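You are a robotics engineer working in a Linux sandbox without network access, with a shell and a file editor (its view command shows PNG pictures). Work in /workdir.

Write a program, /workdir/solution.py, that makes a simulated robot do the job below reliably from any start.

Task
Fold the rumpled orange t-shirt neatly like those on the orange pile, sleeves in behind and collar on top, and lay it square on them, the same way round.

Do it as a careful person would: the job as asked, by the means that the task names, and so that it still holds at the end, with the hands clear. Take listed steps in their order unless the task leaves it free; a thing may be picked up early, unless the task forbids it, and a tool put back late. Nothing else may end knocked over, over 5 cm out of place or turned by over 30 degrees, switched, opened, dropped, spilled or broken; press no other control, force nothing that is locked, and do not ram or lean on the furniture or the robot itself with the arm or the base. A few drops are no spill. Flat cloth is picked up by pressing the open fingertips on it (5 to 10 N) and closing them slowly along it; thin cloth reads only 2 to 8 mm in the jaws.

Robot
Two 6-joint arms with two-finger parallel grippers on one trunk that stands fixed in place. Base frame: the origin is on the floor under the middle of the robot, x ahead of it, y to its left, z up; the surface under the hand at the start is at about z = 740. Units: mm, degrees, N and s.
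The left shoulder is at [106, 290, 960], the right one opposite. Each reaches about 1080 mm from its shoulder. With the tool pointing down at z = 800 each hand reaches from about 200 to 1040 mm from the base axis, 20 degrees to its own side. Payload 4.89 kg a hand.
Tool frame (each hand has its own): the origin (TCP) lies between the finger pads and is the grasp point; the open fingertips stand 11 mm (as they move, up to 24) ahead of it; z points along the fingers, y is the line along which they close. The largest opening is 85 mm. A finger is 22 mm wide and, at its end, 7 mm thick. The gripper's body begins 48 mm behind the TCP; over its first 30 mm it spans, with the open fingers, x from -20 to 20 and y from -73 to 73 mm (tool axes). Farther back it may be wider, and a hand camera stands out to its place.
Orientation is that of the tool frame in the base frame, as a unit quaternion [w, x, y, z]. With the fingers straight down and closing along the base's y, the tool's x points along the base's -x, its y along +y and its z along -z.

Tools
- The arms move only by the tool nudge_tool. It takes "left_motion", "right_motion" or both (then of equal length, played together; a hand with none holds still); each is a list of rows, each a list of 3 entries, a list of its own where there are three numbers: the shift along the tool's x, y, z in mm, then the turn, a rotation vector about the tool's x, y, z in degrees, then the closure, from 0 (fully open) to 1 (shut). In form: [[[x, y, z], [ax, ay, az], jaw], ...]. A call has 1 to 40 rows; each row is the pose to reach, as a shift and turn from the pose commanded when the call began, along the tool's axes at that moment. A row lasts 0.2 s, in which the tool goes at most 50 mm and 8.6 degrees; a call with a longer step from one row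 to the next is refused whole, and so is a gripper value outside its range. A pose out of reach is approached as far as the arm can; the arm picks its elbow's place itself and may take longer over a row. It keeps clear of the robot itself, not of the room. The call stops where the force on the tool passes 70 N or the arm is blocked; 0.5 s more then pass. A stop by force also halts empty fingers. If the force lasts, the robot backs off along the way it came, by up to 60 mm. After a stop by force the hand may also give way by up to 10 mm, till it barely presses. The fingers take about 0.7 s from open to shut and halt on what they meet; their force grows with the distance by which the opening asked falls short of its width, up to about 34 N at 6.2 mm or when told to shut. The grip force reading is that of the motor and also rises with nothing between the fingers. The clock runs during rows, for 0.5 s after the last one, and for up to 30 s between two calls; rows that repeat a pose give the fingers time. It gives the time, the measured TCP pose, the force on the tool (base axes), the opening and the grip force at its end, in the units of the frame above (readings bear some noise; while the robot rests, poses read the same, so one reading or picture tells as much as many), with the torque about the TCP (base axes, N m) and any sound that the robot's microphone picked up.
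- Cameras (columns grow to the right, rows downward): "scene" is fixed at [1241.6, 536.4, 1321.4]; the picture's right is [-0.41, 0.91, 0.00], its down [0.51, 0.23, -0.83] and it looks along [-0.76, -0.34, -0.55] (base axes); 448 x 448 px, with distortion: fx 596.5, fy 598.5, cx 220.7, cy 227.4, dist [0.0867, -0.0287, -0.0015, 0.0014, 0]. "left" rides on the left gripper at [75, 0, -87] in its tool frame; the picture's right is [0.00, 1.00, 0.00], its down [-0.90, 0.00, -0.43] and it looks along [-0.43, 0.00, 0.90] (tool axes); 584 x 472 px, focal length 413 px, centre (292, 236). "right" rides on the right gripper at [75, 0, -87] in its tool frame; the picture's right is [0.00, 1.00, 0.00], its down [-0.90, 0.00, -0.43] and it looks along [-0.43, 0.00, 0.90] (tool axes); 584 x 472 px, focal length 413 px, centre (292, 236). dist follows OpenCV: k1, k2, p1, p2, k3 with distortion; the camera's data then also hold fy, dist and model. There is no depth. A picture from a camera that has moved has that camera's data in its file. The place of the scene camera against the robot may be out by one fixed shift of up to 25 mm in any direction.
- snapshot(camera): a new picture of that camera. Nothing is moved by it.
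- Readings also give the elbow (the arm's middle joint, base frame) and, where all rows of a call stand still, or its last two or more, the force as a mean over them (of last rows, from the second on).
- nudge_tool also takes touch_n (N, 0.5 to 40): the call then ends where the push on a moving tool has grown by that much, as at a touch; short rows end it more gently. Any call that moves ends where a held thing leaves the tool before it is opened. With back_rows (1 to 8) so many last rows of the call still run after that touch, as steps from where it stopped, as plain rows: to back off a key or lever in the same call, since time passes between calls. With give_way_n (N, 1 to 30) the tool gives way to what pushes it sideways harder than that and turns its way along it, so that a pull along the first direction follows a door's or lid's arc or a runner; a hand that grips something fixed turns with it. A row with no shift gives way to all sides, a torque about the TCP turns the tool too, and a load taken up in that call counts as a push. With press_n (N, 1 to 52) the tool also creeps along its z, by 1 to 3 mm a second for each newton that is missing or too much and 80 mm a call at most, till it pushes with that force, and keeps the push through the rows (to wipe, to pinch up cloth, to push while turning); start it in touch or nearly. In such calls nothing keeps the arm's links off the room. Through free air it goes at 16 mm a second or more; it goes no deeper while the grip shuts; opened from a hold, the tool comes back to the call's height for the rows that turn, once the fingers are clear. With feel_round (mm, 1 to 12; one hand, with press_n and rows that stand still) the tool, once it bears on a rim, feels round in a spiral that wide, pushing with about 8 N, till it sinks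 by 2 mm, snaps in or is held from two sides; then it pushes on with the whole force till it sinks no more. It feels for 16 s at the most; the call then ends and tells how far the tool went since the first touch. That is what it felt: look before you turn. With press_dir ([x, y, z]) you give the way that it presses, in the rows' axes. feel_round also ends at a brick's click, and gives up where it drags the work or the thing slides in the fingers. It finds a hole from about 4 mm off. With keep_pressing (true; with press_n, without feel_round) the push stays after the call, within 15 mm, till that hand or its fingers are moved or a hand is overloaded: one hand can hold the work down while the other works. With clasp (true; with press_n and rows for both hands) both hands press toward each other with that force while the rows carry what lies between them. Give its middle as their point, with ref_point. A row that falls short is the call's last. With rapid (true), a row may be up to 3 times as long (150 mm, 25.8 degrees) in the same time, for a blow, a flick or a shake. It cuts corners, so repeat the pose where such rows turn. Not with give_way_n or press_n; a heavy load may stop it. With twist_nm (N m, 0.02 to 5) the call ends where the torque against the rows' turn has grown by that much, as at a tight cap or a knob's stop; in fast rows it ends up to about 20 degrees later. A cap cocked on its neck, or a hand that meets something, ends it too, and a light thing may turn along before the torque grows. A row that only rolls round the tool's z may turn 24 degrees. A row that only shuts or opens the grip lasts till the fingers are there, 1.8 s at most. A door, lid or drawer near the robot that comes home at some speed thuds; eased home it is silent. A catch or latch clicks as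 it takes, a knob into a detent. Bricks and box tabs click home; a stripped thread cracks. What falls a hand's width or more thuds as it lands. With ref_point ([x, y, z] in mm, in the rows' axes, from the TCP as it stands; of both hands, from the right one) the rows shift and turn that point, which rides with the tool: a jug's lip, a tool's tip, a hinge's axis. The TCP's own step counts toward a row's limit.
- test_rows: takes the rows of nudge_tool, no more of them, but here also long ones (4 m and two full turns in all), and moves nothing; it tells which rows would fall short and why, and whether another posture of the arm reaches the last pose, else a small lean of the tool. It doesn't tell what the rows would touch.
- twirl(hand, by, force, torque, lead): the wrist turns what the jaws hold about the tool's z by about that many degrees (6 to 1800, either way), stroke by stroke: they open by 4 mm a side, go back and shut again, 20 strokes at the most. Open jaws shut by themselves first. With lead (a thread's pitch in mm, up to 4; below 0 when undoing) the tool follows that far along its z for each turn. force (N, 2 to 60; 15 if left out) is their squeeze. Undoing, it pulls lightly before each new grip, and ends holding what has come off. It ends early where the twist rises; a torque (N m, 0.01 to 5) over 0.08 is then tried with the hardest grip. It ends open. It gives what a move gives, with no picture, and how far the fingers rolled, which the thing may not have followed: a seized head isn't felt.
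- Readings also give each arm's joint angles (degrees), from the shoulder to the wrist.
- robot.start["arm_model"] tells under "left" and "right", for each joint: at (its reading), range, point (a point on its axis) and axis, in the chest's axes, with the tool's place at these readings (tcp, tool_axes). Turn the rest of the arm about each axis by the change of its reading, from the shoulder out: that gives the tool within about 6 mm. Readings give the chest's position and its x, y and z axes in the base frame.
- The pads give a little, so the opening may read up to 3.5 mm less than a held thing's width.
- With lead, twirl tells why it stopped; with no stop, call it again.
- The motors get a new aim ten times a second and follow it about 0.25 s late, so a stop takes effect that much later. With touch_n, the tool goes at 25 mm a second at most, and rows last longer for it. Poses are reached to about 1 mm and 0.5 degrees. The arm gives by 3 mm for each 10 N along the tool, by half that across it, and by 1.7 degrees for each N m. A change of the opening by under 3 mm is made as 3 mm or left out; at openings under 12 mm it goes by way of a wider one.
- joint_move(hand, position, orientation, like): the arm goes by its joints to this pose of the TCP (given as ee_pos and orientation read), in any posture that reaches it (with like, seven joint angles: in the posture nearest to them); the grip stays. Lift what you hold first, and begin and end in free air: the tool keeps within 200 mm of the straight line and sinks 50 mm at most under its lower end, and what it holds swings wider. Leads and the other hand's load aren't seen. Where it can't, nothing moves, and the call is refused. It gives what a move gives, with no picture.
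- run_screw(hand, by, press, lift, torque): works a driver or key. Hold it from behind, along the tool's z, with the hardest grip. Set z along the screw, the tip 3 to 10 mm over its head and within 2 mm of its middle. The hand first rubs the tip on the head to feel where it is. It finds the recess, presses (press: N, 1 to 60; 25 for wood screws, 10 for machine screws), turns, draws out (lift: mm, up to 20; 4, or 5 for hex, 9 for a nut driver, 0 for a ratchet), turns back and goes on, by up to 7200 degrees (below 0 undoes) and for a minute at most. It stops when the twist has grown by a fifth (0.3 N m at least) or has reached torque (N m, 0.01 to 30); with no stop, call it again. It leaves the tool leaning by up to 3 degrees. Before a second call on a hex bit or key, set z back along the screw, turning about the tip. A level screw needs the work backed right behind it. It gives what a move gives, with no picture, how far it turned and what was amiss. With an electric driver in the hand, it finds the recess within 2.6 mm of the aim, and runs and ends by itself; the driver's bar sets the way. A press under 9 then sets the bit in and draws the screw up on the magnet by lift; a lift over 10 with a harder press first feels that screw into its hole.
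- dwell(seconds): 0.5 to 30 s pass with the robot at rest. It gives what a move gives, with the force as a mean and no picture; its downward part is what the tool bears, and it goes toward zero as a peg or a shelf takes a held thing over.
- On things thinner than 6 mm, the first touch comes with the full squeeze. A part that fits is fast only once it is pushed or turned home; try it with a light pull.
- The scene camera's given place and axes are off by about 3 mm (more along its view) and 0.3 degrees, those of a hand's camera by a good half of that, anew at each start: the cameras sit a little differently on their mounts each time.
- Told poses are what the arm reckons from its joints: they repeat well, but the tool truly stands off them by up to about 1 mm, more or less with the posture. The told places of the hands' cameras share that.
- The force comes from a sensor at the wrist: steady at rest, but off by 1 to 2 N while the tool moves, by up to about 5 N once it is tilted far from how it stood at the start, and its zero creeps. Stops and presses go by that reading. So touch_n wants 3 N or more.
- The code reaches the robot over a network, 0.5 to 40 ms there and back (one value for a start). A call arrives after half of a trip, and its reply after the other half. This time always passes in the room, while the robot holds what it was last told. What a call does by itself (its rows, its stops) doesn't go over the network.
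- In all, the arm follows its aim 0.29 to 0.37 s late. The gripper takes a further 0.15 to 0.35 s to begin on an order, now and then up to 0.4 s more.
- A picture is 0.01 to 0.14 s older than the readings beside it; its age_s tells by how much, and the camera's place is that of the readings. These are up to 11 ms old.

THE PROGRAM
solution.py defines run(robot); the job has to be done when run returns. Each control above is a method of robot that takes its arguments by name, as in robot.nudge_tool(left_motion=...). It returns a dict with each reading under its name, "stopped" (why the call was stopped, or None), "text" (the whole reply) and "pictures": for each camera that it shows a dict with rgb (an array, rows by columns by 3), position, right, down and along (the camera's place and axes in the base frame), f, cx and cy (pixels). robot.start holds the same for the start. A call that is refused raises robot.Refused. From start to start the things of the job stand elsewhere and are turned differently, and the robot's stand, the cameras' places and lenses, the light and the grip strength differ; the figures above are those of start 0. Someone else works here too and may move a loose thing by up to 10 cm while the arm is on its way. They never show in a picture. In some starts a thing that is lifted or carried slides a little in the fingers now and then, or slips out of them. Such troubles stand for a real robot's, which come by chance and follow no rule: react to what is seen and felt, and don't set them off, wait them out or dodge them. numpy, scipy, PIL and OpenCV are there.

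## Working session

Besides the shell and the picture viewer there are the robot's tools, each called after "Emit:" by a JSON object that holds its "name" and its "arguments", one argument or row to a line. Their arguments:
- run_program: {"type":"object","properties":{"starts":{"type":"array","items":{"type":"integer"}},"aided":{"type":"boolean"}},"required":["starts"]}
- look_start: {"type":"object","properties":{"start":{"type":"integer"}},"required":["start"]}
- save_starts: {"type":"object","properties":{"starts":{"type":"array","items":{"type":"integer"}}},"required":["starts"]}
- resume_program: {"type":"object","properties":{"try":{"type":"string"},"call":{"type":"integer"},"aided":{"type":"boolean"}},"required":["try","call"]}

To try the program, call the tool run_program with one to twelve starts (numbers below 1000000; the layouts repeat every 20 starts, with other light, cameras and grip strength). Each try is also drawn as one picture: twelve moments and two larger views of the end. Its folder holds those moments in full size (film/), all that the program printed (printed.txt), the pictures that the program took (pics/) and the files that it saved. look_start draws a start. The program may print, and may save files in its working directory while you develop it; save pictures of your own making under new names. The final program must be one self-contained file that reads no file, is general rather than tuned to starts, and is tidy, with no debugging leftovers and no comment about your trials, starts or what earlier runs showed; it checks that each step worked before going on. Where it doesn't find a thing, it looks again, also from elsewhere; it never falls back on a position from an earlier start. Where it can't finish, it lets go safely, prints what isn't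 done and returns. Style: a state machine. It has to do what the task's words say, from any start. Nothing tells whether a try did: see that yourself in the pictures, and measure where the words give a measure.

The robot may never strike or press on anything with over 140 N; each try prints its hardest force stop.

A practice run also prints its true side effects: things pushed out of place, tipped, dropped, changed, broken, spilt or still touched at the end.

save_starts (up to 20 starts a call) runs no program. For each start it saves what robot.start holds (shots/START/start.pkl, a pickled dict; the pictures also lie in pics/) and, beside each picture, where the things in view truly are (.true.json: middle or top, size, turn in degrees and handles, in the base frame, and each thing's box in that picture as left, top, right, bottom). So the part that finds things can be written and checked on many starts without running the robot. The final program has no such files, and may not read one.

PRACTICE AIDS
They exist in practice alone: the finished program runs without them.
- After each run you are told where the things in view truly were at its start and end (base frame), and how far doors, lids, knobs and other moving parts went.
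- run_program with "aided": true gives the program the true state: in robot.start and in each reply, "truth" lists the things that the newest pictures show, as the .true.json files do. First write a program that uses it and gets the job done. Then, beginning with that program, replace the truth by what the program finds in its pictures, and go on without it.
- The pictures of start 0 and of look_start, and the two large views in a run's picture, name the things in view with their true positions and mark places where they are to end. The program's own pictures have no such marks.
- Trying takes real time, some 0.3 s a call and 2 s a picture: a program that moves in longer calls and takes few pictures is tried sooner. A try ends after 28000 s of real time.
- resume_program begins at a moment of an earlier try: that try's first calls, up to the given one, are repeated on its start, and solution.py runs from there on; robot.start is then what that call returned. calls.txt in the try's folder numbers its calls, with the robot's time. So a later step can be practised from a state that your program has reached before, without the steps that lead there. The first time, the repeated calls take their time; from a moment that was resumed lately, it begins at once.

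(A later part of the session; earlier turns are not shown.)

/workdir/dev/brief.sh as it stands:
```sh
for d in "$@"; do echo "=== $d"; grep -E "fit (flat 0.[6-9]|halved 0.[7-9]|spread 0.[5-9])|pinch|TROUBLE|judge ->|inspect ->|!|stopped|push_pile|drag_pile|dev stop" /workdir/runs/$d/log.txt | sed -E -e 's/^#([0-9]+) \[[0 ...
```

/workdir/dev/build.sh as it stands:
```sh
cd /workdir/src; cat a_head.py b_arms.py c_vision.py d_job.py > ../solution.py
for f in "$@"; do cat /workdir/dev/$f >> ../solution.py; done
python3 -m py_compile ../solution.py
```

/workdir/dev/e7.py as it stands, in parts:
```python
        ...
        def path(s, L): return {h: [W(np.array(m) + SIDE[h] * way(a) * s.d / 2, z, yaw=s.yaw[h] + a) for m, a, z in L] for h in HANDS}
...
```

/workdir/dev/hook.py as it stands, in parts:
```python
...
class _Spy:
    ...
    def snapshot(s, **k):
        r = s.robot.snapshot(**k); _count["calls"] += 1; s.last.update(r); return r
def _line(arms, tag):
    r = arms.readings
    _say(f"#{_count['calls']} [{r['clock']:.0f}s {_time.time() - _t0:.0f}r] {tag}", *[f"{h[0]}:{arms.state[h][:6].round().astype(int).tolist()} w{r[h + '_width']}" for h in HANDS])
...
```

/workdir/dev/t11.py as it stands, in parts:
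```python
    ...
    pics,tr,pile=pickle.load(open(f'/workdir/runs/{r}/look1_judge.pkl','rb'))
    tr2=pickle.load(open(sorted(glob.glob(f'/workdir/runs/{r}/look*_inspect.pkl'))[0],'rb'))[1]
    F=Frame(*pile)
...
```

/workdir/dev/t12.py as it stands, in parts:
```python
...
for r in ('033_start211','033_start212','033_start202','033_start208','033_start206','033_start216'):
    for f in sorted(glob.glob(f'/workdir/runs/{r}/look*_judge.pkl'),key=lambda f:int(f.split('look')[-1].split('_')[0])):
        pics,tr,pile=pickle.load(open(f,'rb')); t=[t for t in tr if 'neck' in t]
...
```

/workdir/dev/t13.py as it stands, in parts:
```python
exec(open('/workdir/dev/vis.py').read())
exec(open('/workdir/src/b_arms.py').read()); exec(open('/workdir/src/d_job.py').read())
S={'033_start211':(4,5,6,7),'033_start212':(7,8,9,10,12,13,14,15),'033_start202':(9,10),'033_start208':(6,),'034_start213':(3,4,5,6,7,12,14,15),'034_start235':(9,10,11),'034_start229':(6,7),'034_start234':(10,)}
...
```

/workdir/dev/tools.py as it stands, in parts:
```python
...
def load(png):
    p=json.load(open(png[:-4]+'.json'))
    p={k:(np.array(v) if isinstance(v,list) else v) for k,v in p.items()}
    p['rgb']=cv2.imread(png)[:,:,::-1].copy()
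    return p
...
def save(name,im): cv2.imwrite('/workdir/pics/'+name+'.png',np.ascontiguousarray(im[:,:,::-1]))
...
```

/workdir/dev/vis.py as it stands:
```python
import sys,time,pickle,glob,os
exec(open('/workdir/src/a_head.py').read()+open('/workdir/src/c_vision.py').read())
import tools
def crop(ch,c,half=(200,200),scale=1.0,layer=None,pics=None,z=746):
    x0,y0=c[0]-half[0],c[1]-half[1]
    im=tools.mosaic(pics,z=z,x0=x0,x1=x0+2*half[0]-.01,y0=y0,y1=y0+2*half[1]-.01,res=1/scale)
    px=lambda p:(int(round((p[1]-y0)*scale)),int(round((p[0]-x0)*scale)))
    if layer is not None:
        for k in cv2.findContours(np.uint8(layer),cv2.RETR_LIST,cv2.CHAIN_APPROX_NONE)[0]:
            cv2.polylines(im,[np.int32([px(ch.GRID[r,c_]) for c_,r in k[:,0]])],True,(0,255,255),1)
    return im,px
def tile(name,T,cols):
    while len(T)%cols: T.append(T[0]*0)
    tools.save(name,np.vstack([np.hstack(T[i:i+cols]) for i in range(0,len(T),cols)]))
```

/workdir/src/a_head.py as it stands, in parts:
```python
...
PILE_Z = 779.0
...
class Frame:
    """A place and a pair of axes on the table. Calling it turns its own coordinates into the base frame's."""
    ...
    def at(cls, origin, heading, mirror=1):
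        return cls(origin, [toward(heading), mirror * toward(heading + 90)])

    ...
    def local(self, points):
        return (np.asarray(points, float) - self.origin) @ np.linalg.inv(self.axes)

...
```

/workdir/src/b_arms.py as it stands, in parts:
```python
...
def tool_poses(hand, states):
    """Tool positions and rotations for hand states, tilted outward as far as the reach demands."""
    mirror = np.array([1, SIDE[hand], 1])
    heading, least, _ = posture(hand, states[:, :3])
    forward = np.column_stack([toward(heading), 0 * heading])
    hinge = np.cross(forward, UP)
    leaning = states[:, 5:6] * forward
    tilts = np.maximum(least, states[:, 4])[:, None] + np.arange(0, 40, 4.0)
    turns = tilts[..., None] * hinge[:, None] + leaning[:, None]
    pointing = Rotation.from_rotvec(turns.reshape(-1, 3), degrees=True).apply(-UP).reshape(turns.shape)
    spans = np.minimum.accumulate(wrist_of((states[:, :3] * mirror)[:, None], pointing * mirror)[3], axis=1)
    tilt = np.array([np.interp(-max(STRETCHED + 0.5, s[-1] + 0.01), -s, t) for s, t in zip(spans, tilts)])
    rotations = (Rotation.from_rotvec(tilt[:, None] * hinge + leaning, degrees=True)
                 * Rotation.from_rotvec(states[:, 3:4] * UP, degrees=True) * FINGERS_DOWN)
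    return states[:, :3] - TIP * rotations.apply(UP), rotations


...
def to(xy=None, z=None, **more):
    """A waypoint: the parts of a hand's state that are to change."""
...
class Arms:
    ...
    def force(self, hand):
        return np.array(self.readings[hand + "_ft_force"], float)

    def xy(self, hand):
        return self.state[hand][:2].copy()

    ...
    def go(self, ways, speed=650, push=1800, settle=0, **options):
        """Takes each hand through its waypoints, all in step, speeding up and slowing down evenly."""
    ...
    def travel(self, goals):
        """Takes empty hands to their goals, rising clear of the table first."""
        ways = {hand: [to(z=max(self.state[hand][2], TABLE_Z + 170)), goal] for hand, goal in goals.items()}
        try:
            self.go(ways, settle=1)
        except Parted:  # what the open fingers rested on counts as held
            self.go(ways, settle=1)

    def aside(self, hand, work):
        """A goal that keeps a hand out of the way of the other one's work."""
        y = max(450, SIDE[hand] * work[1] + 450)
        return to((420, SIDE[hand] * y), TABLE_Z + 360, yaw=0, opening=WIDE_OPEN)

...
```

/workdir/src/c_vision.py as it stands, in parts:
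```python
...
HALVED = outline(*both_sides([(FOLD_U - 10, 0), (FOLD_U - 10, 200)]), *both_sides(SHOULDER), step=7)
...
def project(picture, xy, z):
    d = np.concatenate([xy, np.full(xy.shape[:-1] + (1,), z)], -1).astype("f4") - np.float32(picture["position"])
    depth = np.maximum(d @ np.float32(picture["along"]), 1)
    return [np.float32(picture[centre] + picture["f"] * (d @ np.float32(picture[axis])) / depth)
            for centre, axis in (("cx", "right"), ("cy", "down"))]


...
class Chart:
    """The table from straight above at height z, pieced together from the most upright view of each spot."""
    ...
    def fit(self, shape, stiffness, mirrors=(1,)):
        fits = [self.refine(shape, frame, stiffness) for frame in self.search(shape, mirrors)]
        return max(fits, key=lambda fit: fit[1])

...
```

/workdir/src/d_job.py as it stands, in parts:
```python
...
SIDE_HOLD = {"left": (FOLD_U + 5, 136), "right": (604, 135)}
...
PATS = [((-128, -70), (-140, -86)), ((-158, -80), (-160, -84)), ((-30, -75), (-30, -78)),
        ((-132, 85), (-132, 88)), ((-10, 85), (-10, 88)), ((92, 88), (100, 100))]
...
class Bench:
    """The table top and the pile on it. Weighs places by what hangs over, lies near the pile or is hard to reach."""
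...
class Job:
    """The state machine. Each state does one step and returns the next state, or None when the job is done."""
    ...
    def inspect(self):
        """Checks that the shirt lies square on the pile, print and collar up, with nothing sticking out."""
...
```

```bash
cd /workdir/dev; bash brief.sh $(cd ../runs; ls -d 035*) | cut -c1-700; python3 fin.py f $(cd ../runs; ls -d 035*); ls ../runs/035_start1000 ../runs/035_start1000/film
```

```text
=== 035_start1000
#12 >make_room #17 drag #29 >make_room #32 Lw4.5  #39 Lw3.8 R(604,83,y0)w3.5  spread 0.94 #54 >flatten #57 Lw3.5 R(833,230,y24)w2.9  flat 0.96 #68 >halve #71 Lw3.8 R(438,257,y-3)w3.5  halved 0.9 #82 >make_room #85 Lw4.5  #92 Lw2.6 R(700,83,y0)w4.5  spread 0.78 #105 >make_room #108 Lw3.2  #115 Lw3.2 R(560,115,y0)w4.5  spread 0.8 #128 >flatten #131 Lw3.2 R(802,243,y24)w1.9  flat 0.91 #142 >halve #145 Lw3.8 R(432,297,y-4)w4.5  halved 0.99 #156 >stack #160 Lw6.1 R(805,59,y-70)w6.1 #185 >put_pile_back #189 push 
     print 2276.0 [ 5. -5.]      find_pile True [709.  -3.] -3.8

=== 035_start1001
#12 >make_room #15 Lw3.9  #22 Lw3.9 R(566,122,y0)w3.9  spread 0.9 #36 >flatten #39 Lw3.9 R(821,241,y24)w3.3  flat 0.96 #50 >halve #53 Lw4.8 R(384,336,y-3)w3.9  halved 0.94 #64 >stack #68 Lw6.9 R(759,125,y-69)w6.3 #93 >put_pile_back 
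     print 2348.0 [-10.   0.] 
=== 035_start1002
#12 >make_room #15 Lw2.8  #22 Lw2.3 R(517,-198,y0)w3.7  halved 0.7  spread 0.87 #36 >flatten #39 Lw4.4 R(647,-205,y-59)w2.3  flat 0.75 #50 >flatten #56 Lw2.1 R(377,-290,y-92)w2.1  flat 0.97 #67 >halve #71 Lw3.9 R(387,-70,y1)w3.9  halved 0.95 #82 >stack #85 drag  halved 0.95 #93 >stack #97 Lw5.3 R(758,-20,y-75)w6.4 #122 >put_pile_back #126 push #130 push 
     print 1972.0 [ 8. -3.]      find_pile True [ 734. -766.] -12.5

=== 035_start1003
#12 >make_room #15 Lw3.2  #22 Lw2.9 R(616,65,y0)w3.2  spread 0.93 #36 >flatten #39 Lw2.5 R(782,154,y134)w3.2  flat 0.95 #50 >halve #54 Lw3.2 R(393,248,y-3)w3.2  halved 0.86 #65 >stack #68 drag    stopped stopped in row 3 (right hand): the held thing left the tool; the commanded pose is now the measured one  halved 0.85 #77 >stack #81 Lw6.1 R(795,98,y-64)w7.2 #106 >put_pile_back #110 push 
     print 1816.0 [-11.   1.]      find_pile True [ 565. -391.] 12.1

=== 035_start1005
#12 >make_room #15 Lw3.6  #23 Lw3.6 R(519,49,y0)w3.6  spread 0.97 #36 >flatten #40 Lw5.2 R(805,263,y26)w2.4  flat 0.88 #51 >halve #55 Lw3.6 R(393,310,y-6)w3.6  halved 0.85 #66 >stack #70 Lw6.4 R(768,93,y-64)w7.2 #95 >put_pile_back 
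     print 2324.0 [-12.  -8.] 
=== 035_start1007
#12 >make_room #15 Lw3.1  #22 Lw3.1 R(546,38,y0)w3.1  spread 0.94 #35 >flatten #38 Lw3.9 R(751,204,y-32)w3.6  flat 0.87 #49 >halve #52 Lw2.9 R(401,314,y-3)w4.7  halved 0.92 #63 >stack #67 Lw4.7 R(768,76,y-65)w7.3 #92 >put_pile_back 
     print 2296.0 [-5. -7.] 
=== 035_start1010
#12 >make_room #15 Lw4.3  #22 Lw3.6 R(546,48,y0)w3.2  spread 0.91 #35 >flatten #38 Lw3.6 R(756,230,y10)w2.4  flat 0.95 #49 >halve #53 Lw5.2 R(384,297,y-1)w3.2  halved 0.87 #64 >stack #68 Lw6.4 R(787,89,y-66)w6.4 #93 >put_pile_back 
     print 2468.0 [-9. -4.] 
=== 035_start1013
#12 >make_room #15 Lw3.2  #23 Lw3.2 R(481,40,y0)w3.2  spread 0.97 #36 >flatten #39 Lw4.3 R(762,157,y129)w2.8  flat 0.9 #50 >halve #54 Lw3.6 R(394,276,y-4)w4.1  halved 0.88 #65 >stack #69 Lw5.6 R(771,50,y-69)w6.4 #94 >put_pile_back 
     print 2208.0 [-9. -4.] 
=== 035_start1014
#12 >make_room #15 Lw4.1  #23 Lw3.2 R(469,-276,y0)w3.2  spread 0.96 #36 >flatten #39 Lw4.3 R(761,-162,y-46)w2.9  flat 0.84 #50 >flatten #53 Lw4.9 R(361,-281,y85)w4.9  flat 0.99 #64 >halve #68 Lw4.1 R(370,-109,y1)w5.5  halved 0.97 #79 >stack #82 drag  halved 0.97 #90 >stack #94 Lw6.1 R(743,-7,y-79)w6.1 #119 >put_pile_back #123 push #127 push 
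     print 2504.0 [-7.  1.]      find_pile True [ 659. -814.] 19.0

=== 035_start1016
#12 >make_room #15 Lw3.2  #22 Lw3.2 R(621,42,y0)w4.0  spread 0.94 #35 >flatten #38 Lw4.5 R(791,93,y123)w2.0  flat 0.83 #49 >flatten #52 Lw2.8 R(437,-56,y83)w3.5  flat 0.97 #63 >halve #70 Lw4.5 R(475,129,y1)w5.2  halved 0.95 #81 >stack #84 drag    stopped stopped in row 3 (right hand): the held thing left the tool; the commanded pose is now the measured one  halved 0.95 #93 >stack #97 Lw6.5 R(780,62,y-72)w6.5 #122 >put_pile_back #126 push #130 push 
     print 1848.0 [-0.  2.]      find_pile True [ 794. -490.] -1.0

=== 035_start1018
#12 >make_room #15 Lw3.6  #23 Lw3.2 R(489,23,y0)w3.6  spread 0.98 #36 >flatten #39 Lw4.3 R(765,132,y129)w3.6  flat 0.98 #50 >halve #53 Lw4.7 R(447,192,y-3)w4.3  halved 0.9 #64 >stack #68 Lw6.5 R(744,-13,y-75)w6.8 #93 >put_pile_back 
     print 2104.0 [-3. -2.] 
=== 035_start1019
#12 >make_room #15 Lw4.0  #22 Lw3.6 R(613,59,y0)w2.4  spread 0.97 #35 >flatten #38 Lw4.0 R(788,232,y20)w2.0  flat 0.89 #49 >halve #53 Lw4.0 R(395,303,y-5)w3.2  halved 0.97 #64 >stack #68 Lw6.0 R(805,93,y-64)w6.4 #93 >put_pile_back 
     print 2036.0 [ -4. -10.] 
../runs/035_start1000:
calls.txt
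film
film.png
log.txt
look10_inspect.pkl
look1_judge.pkl
look2_judge.pkl
look3_judge.pkl
look4_judge.pkl
look5_judge.pkl
look6_judge.pkl
look7_judge.pkl
look8_judge.pkl
look9_judge.pkl
pics
printed.txt
solution.py

../runs/035_start1000/film:
00_0s.png
01_24s.png
02_49s.png
03_74s.png
04_95s.png
05_115s.png
06_140s.png
07_166s.png
08_198s.png
09_249s.png
10_297s.png
11_343s.png
```

View /workdir/pics/f.png

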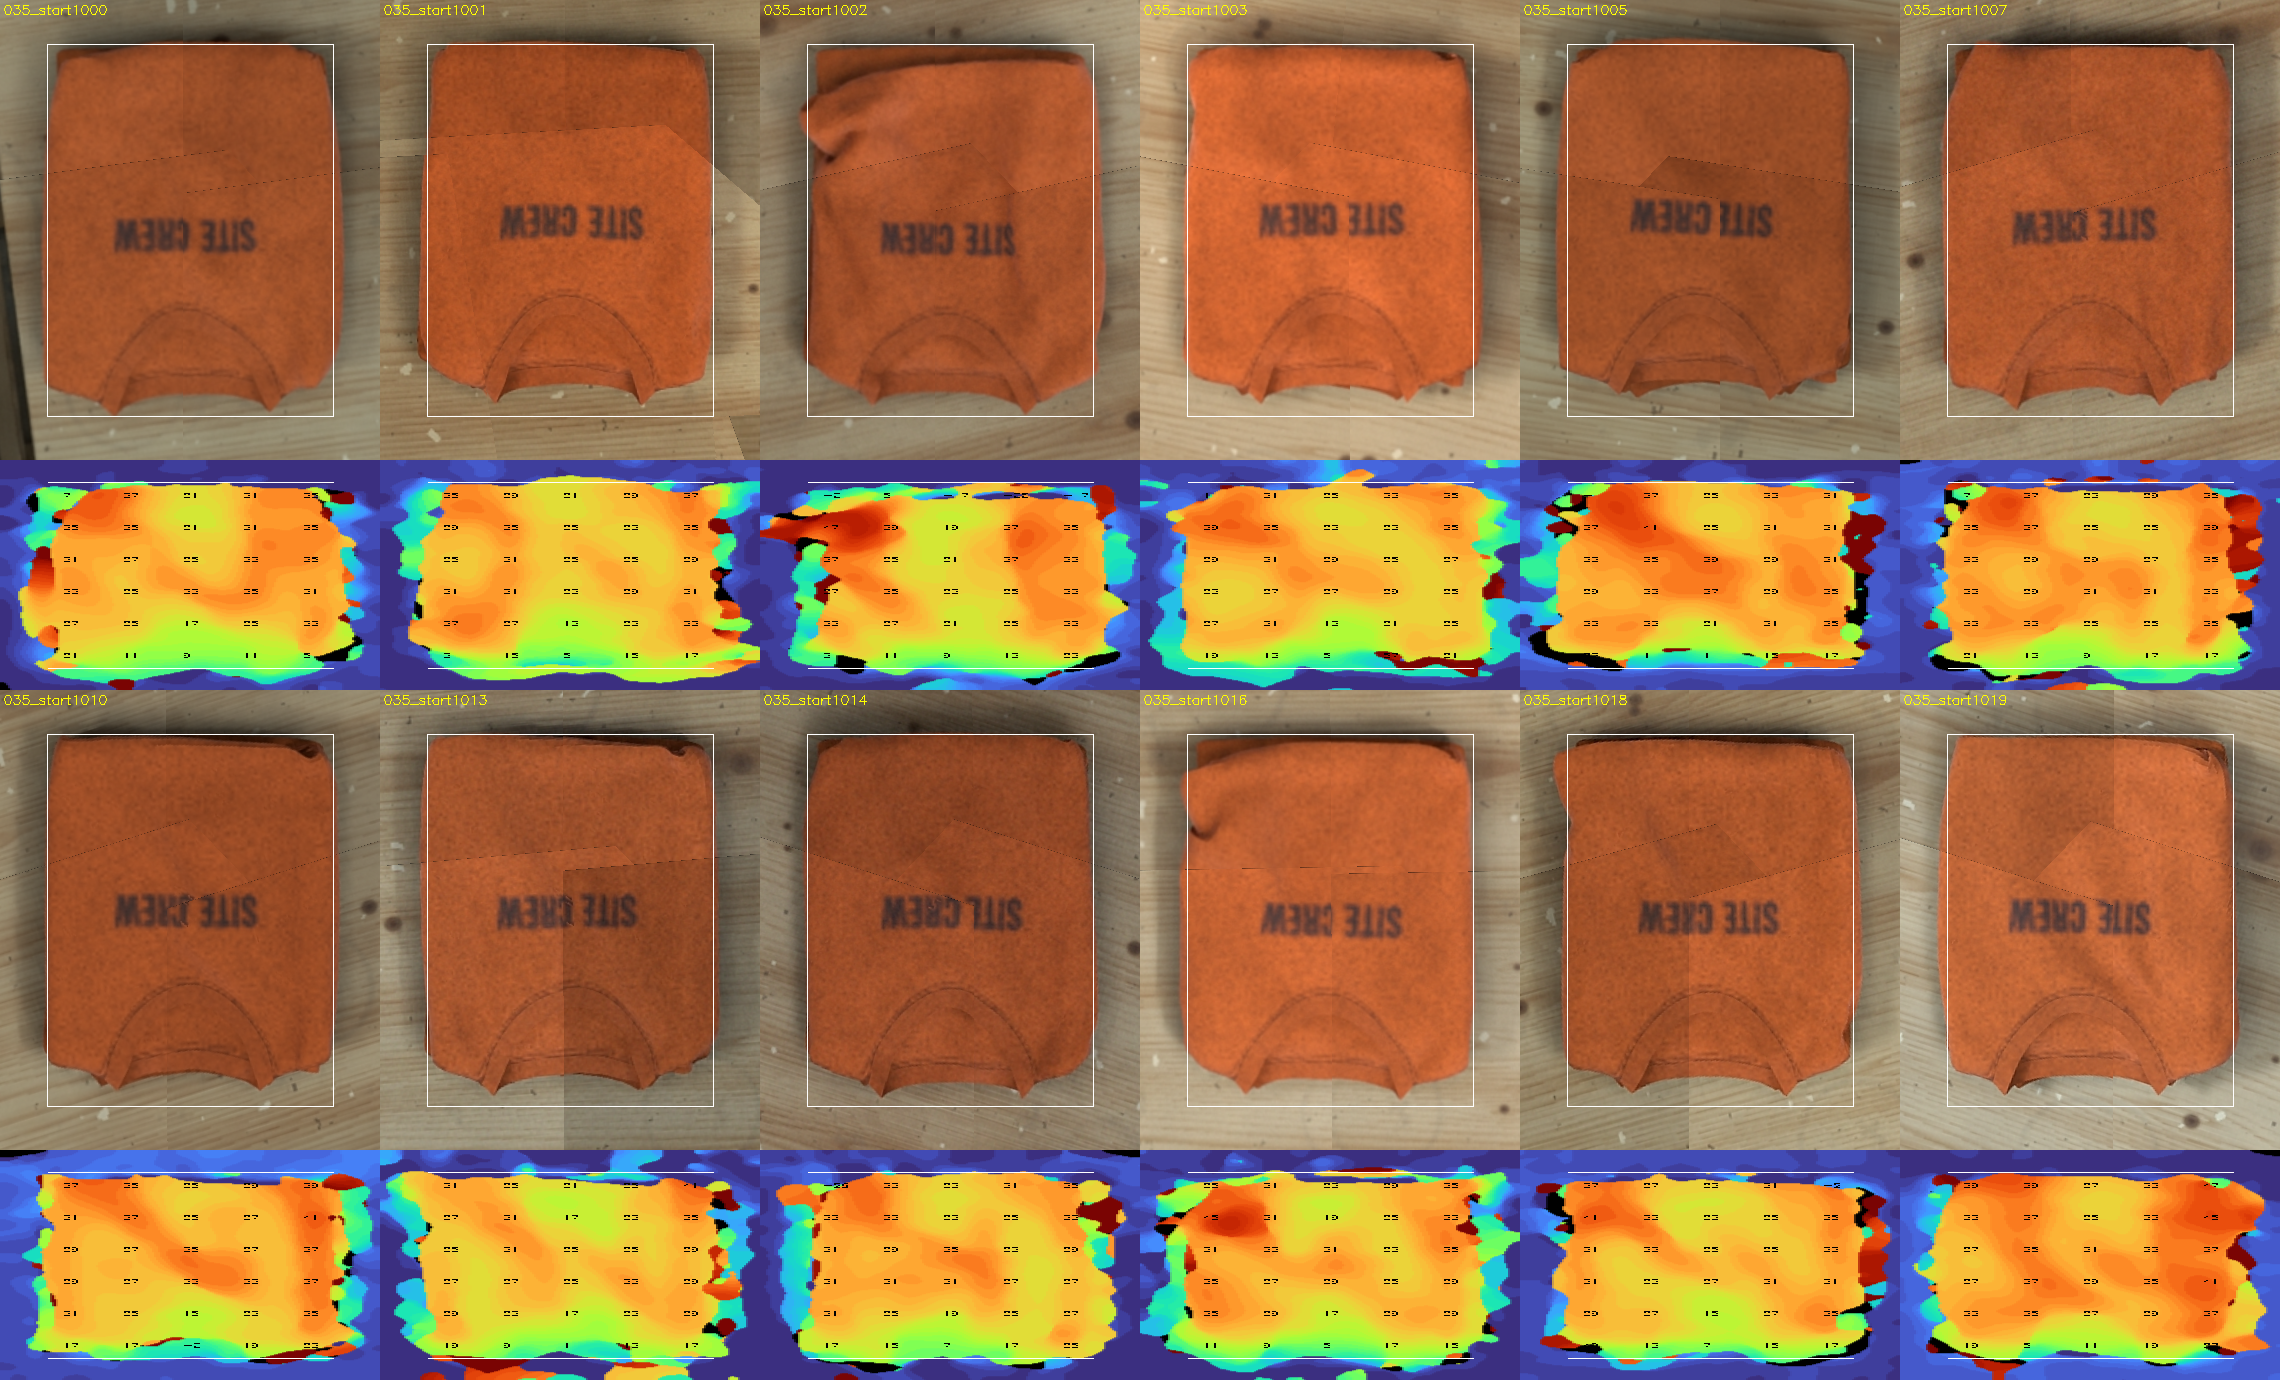

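```bash
cd /workdir; ls runs/035_start1002/film runs/035_start1016/film; tail -22 runs/035_start1002/log.txt | cut -c1-200; sed -n 96,125p runs/035_start1002/calls.txt | tr '\n' ';'; echo; sed -n 96,125p runs/035_start1016/calls.txt | tr '\n' ';'; ls runs/035_start1002/pics | tail -30
```

```text
runs/035_start1002/film:
00_0s.png
01_22s.png
02_35s.png
03_54s.png
04_75s.png
05_93s.png
06_108s.png
07_129s.png
08_154s.png
09_183s.png
10_204s.png
11_234s.png

runs/035_start1016/film:
00_0s.png
01_24s.png
02_36s.png
03_57s.png
04_76s.png
05_89s.png
06_107s.png
07_121s.png
08_144s.png
09_173s.png
10_194s.png
11_219s.png
   frame [470. 522.] -75 [1. 1.] -1
#85 [152s 1271r]   drag_pile  l:[420, 450, 1100, 0, 0, 0] w84.9 r:[747, -390, 762, -38, 0, 0] w86.0
#85 [152s 1271r] stack -> look l:[420, 450, 1100, 0, 0, 0] w84.9 r:[747, -390, 762, -38, 0, 0] w86.0
     find_pile True [ 749. -395.] -12.6
#93 [158s 1284r] look -> judge l:[420, 450, 1100, 0, 0, 0] w84.9 r:[611, -377, 1260, 0, 0, 0] w85.1
     fit halved 0.95
     print 2264.0 [502.  -4.]
#93 [158s 1285r] judge -> stack l:[420, 450, 1100, 0, 0, 0] w84.9 r:[611, -377, 1260, 0, 0, 0] w85.1
   pile [ 749. -395.] -12.6 []
   frame [470. 522.] -75 [1. 1.] -1
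#97 [168s 1409r]   pinch  l:[688, 237, 760, -75, 0, 0] w5.3 r:[758, -20, 760, -75, 0, 0] w6.4
#98 [172s 1500r]   lift 271 l:[604, -291, 1309, -13, 0, 0] w4.8 r:[869, -350, 1309, -13, 0, 0] w6.4
#101 [183s 1641r]   release  l:[618, -231, 864, -13, 0, 0] w40.5 r:[882, -290, 864, -13, 0, 0] w40.5
#101 [183s 1641r] stack -> smooth l:[618, -231, 864, -13, 0, 0] w40.5 r:[882, -290, 864, -13, 0, 0] w40.5
#114 [204s 1766r] smooth -> inspect l:[420, 450, 1100, 0, 0, 0] w83.3 r:[868, -319, 794, -13, 0, 0] w59.6
     print 1972.0 [ 8. -3.]
#122 [212s 1788r] inspect -> put_pile_back l:[420, 450, 1100, 0, 0, 0] w83.3 r:[833, -291, 1120, 0, 0, 0] w83.5
   pile [ 749. -395.] -12.6 []
#126 [224s 1885r]   push_pile  l:[420, 450, 1100, 0, 0, 0] w83.3 r:[710, -568, 738, 77, 0, 0] w70.4
#130 [232s 1905r]   push_pile  l:[420, 450, 1100, 0, 0, 0] w83.3 r:[506, -716, 738, -13, 0, 0] w70.4
     find_pile True [ 734. -766.] -12.5
#132 [234s 1909r] put_pile_back -> None l:[420, 450, 1100, 0, 0, 0] w83.3 r:[596, -736, 1260, 0, 0, 0] w83.5
96 166.7 s nudge_tool;97 168.0 s nudge_tool;98 172.5 s nudge_tool;99 176.4 s nudge_tool;100 179.3 s nudge_tool;101 183.1 s nudge_tool;102 185.6 s nudge_tool;103 186.5 s nudge_tool;104 188.4 s nudge_tool;105 189.7 s nudge_tool;106 191.4 s nudge_tool;107 192.9 s nudge_tool;108 194.7 s nudge_tool;109 196.2 s nudge_tool;110 197.9 s nudge_tool;111 199.4 s nudge_tool;112 201.1 s nudge_tool;113 202.6 s nudge_tool;114 204.5 s nudge_tool;115 206.8 s nudge_tool;116 206.8 s snapshot;117 208.5 s nudge_tool;118 208.5 s snapshot;119 210.4 s nudge_tool;120 210.4 s snapshot;121 212.2 s nudge_tool;122 212.2 s snapshot;123 215.1 s nudge_tool;124 216.8 s nudge_tool;125 223.1 s nudge_tool;
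96 156.6 s nudge_tool;97 157.8 s nudge_tool;98 162.4 s nudge_tool;99 166.8 s nudge_tool;100 169.9 s nudge_tool;101 173.0 s nudge_tool;102 175.4 s nudge_tool;103 176.2 s nudge_tool;104 177.9 s nudge_tool;105 179.1 s nudge_tool;106 180.7 s nudge_tool;107 182.9 s nudge_tool;108 185.4 s nudge_tool;109 186.7 s nudge_tool;110 188.3 s nudge_tool;111 189.7 s nudge_tool;112 191.3 s nudge_tool;113 192.5 s nudge_tool;114 194.3 s nudge_tool;115 196.5 s nudge_tool;116 196.5 s snapshot;117 198.1 s nudge_tool;118 198.1 s snapshot;119 199.7 s nudge_tool;120 199.7 s snapshot;121 201.3 s nudge_tool;122 201.3 s snapshot;123 204.2 s nudge_tool;124 205.8 s nudge_tool;125 209.2 s nudge_tool;096_left.json
096_left.png
097_right.json
097_right.png
099_left.json
099_left.png
100_right.json
100_right.png
102_right.json
102_right.png
109_left.json
109_left.png
110_right.json
110_right.png
112_left.json
112_left.png
113_right.json
113_right.png
115_right.json
115_right.png
143_right.json
143_right.png
145_right.json
145_right.png
147_right.json
147_right.png
149_right.json
149_right.png
161_right.json
161_right.png
```

View /workdir/runs/035_start1002/film.png

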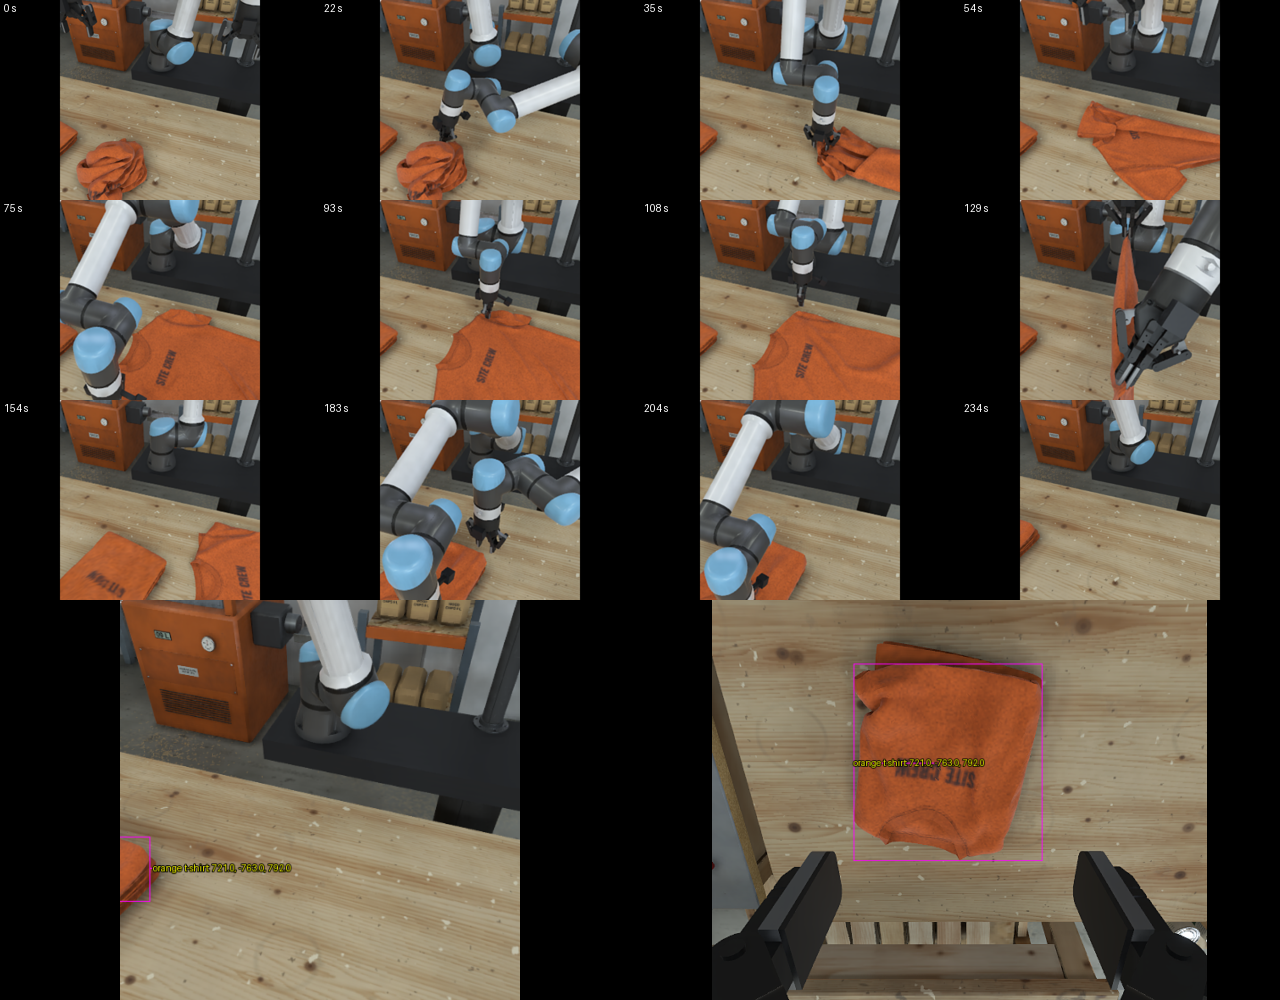

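```bash
cd /workdir; grep -E "pile \[|release|smooth" runs/035_start1016/log.txt | tail -6 | cut -c1-160
cat > dev/r6.py <<'EOF'

_PILES = {1002: ((749, -395), -12.6), 1016: (PILE1016)}
def _shot(job, tag):
    from PIL import Image
    pics = [job.arms.robot.snapshot(camera=c)["pictures"][c]["rgb"] for c in ("right",)]
    Image.fromarray(pics[0]).save(f"shot_{tag}.png"); _line(job.arms, f"shot {tag} F{job.arms.force('right').round(1)}")
def _resume(robot):
    job = Job(_Spy(robot)); y = job.arms.xy("right")
    k = min(_PILES, key=lambda k: np.linalg.norm(Frame.at(*_PILES[k])((110, 132)) - y))
    job.bench = Bench((330, 900, -1000), Frame.at(*_PILES[k])); job.stacked = True
    return job
def run(robot):
    job = _resume(robot); arms, pile = job.arms, job.bench.pile
    job.inspect()
    above, pressed = PILE_Z + 70, PILE_Z + 15
    arms.travel({"left": arms.aside("left", pile.origin), "right": to(pile(PATS[0][0]), above, yaw=pile.heading, opening=60)})
    for i, (start, end) in enumerate(PATS[:3]):
        arms.go({"right": [to(z=above), to(pile(start))]}); _shot(job, f"{i}a")
        arms.go({"right": [to(z=pressed), to(pile(end))]}, speed=100, push=600, settle=1); _shot(job, f"{i}b")
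    job.inspect()
EOF
```

```text
   pile [ 794. -485.] -0.4 []
   pile [ 746. -352.] -0.9 []
#101 [173s 1556r]   release  l:[582, -218, 864, -1, 0, 0] w40.0 r:[858, -222, 864, -1, 0, 0] w40.0
#101 [173s 1556r] stack -> smooth l:[582, -218, 864, -1, 0, 0] w40.0 r:[858, -222, 864, -1, 0, 0] w40.0
#114 [194s 1661r] smooth -> inspect l:[420, 450, 1100, 0, 0, 0] w83.2 r:[847, -254, 794, -1, 0, 0] w59.5
   pile [ 746. -352.] -0.9 []
```

```bash
cd /workdir/dev; sed -i 's/(PILE1016)/((746, -352), -0.9)/' r6.py; bash build.sh hook.py r6.py
```

```text
(no output)
```

Emit:
{"name": "resume_program", "arguments": {
  "try": "035_start1002",
  "call": 101,
  "aided": true
}}

```text
start 1002: the program ran to its end; ended at 211 s after 29 calls; force stops 0; side effects: crew pile was pushed out of place; picture: runs/036_start1002/film.png
truly, at the start (base frame, mm): orange t-shirt middle [692.0, -400.0, 781.0], its own corners (two of the hem, then the upper outer ends) [[550.0, -415.0, 742.0], [685.0, -383.0, 741.0], [645.0, -505.0, 743.0], [597.0, -355.0, 741.0]], the middle of its top edge [824.0, -351.0, 749.0], 13% lying open
truly, at the end (base frame, mm): orange t-shirt middle [738.0, -386.0, 792.0], its own corners (two of the hem, then the upper outer ends) [[884.0, -389.0, 781.0], [867.0, -480.0, 781.0], [778.0, -341.0, 780.0], [798.0, -422.0, 785.0]], the middle of its top edge [912.0, -430.0, 781.0], 27% lying open; folded orange t-shirt middle [748.0, -392.0, 769.0], turned -103.0 degrees; folded orange t-shirt middle [761.0, -399.0, 749.0], turned -105.0 degrees
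```

```bash
cd /workdir; cut -c1-220 runs/036_start1002/log.txt; cat > dev/shots.py <<'EOF'
exec(open('/workdir/dev/vis.py').read())
from PIL import Image
r=sys.argv[1]; T=[]
for f in sorted(glob.glob(f'/workdir/runs/{r}/look*_inspect.pkl')):
    pics,tr,pile=pickle.load(open(f,'rb')); im=np.array(pics[1]['rgb']).copy(); cv2.putText(im,os.path.basename(f),(5,20),0,.6,(255,255,0)); T.append(im)
for f in sorted(glob.glob(f'/workdir/runs/{r}/shot_*.png')):
    im=np.array(Image.open(f)).copy(); cv2.putText(im,os.path.basename(f),(5,20),0,.6,(255,255,0)); T.append(im)
tile('s',[cv2.resize(t,(438,354)) for t in T],4)
EOF
cd dev; python3 shots.py 036_start1002
```

```text
     print 2060.0 [ 7. -5.]
#8 [191s 1027r] inspect -> put_pile_back l:[420, 450, 1100, 0, 0, 0] w83.3 r:[834, -291, 1120, 0, 0, 0] w83.3
   pile [ 749. -395.] -12.6 [([748.0, -392.0], -13.0), ([761.0, -399.0], -15.0)]
   truth [-13, 7] [[130, 36], [134, -57], [17, 59], [54, -16]] [167, 1] [[-169, 131], [-140, -129], [129, -141], [141, 136]] 0.27 846.0
#11 [194s 1033r] shot 0a F[ 0.1 -0.1 -0.1] l:[420, 450, 1100, 0, 0, 0] w83.3 r:[609, -435, 849, -13, 0, 0] w60.0
#13 [197s 1058r] shot 0b F[ 0.   0.4 -0.3] l:[420, 450, 1100, 0, 0, 0] w83.3 r:[594, -448, 794, -13, 0, 0] w60.0
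#15 [198s 1081r] shot 1a F[ 0.7  0.  -0.3] l:[420, 450, 1100, 0, 0, 0] w83.3 r:[577, -439, 849, -13, 0, 0] w60.0
#17 [200s 1096r] shot 1b F[ 0.1 -0.1 -0.2] l:[420, 450, 1100, 0, 0, 0] w83.3 r:[575, -442, 794, -13, 0, 0] w60.0
#19 [202s 1116r] shot 2a F[-0.3  0.2 -0.2] l:[420, 450, 1100, 0, 0, 0] w83.3 r:[703, -462, 849, -13, 0, 0] w60.0
#21 [204s 1132r] shot 2b F[ 0.2 -0.3  0.7] l:[420, 450, 1100, 0, 0, 0] w83.3 r:[703, -465, 794, -13, 0, 0] w60.0
     print 2004.0 [ 7. -6.]
#29 [211s 1159r] inspect -> put_pile_back l:[420, 450, 1100, 0, 0, 0] w83.3 r:[834, -291, 1120, 0, 0, 0] w83.5
   pile [ 749. -395.] -12.6 [([748.0, -392.0], -13.0), ([761.0, -399.0], -15.0)]
   truth [-13, 6] [[130, 35], [134, -57], [17, 59], [54, -16]] [167, 1] [[-169, 131], [-124, -149], [129, -141], [141, 136]] 0.27 832.0
```

View /workdir/pics/s.png

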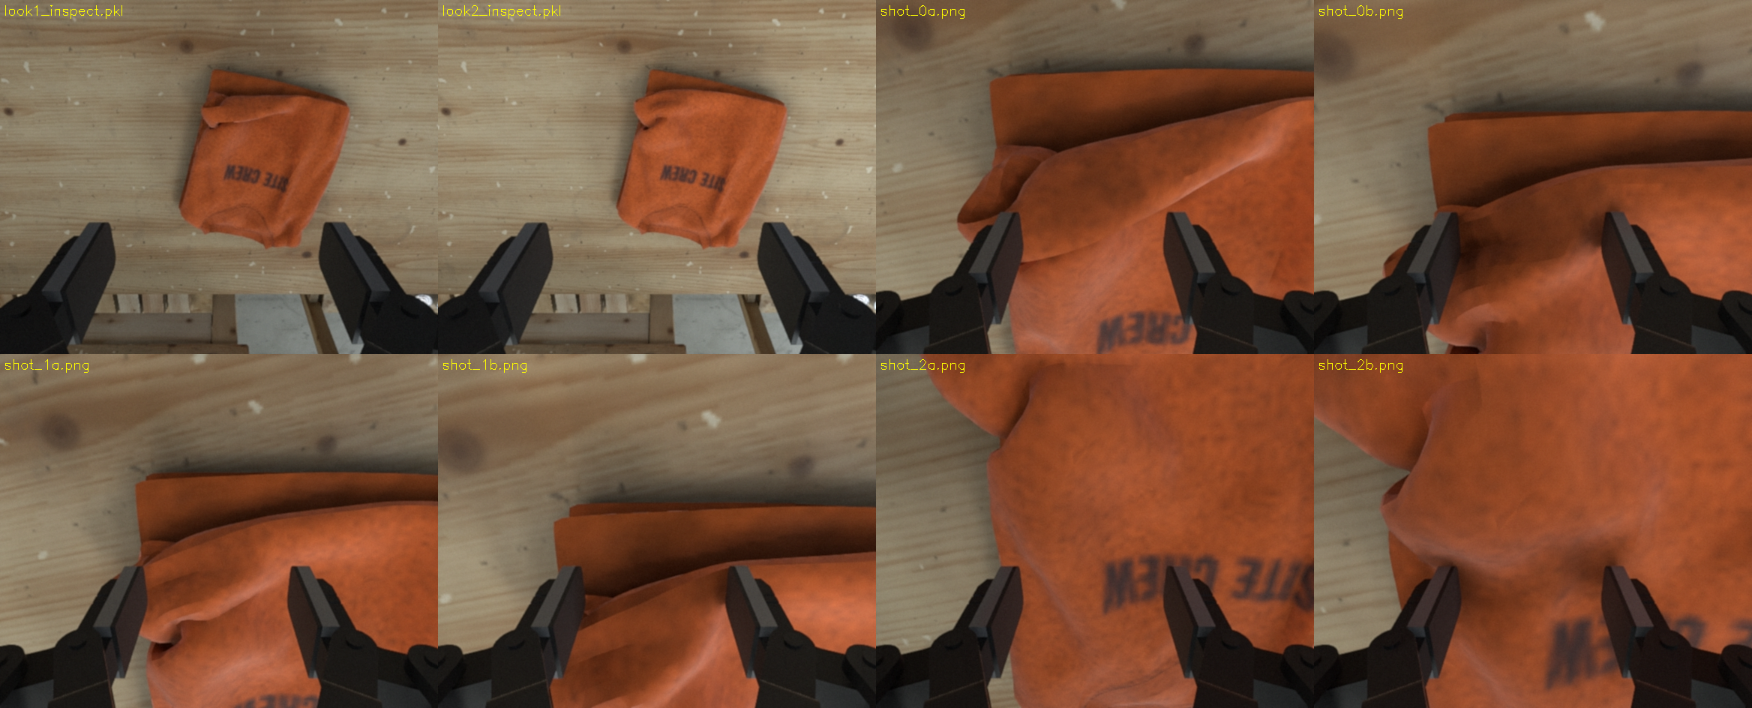

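```bash
cd /workdir/dev; cat > t14.py <<'EOF'
exec(open('/workdir/dev/vis.py').read())
exec(open('/workdir/src/b_arms.py').read()); exec(open('/workdir/src/d_job.py').read())
T=[]
for r in sys.argv[1:]:
    fs=sorted(glob.glob(f'/workdir/runs/{r}/look*_judge.pkl'),key=lambda f:int(f.split('look')[-1].split('_')[0]))
    pics,tr,pile=pickle.load(open(fs[-1],'rb')); ch=Chart(pics,pile=Frame(*pile)); F,q=ch.fit(HALVED,400)
    R=Frame.at(F((480,0)),F.heading)
    S,Tt=np.meshgrid(np.arange(-200,230,1.3),np.arange(-370,370,1.3),indexing='ij'); G=R(np.dstack([S,Tt])); best=np.full(S.shape,1e9); top=np.zeros(S.shape+(3,),'u1')
    for p in pics:
        u,v=tools.project(p,np.dstack([G,np.full(S.shape,752.)])); u=u.astype('f4');v=v.astype('f4'); ok=cv2.remap(1-tools.FING,u,v,cv2.INTER_NEAREST)>0
        d=np.linalg.norm(G-p['position'][:2],axis=-1); m=ok&(d<best); best[m]=d[m]; top[m]=cv2.remap(p['rgb'],u,v,cv2.INTER_LINEAR)[m]
    f=lambda p:(lambda l:(int((l[1]+370)/1.3),int((l[0]+200)/1.3)))(R.local(p))
    for p in HALVED[0]: cv2.circle(top,f(F(p)),1,(255,255,255),-1)
    for p in SIDE_HOLD.values(): cv2.circle(top,f(F(p)),4,(0,255,0),-1)
    cv2.putText(top,f'{r} {q:.2f}',(3,14),0,.5,(255,255,0)); T.append(top)
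tile('t',T,3)
EOF
python3 t14.py $(cd ../runs; ls -d 035*)
```

```text
(no output)
```

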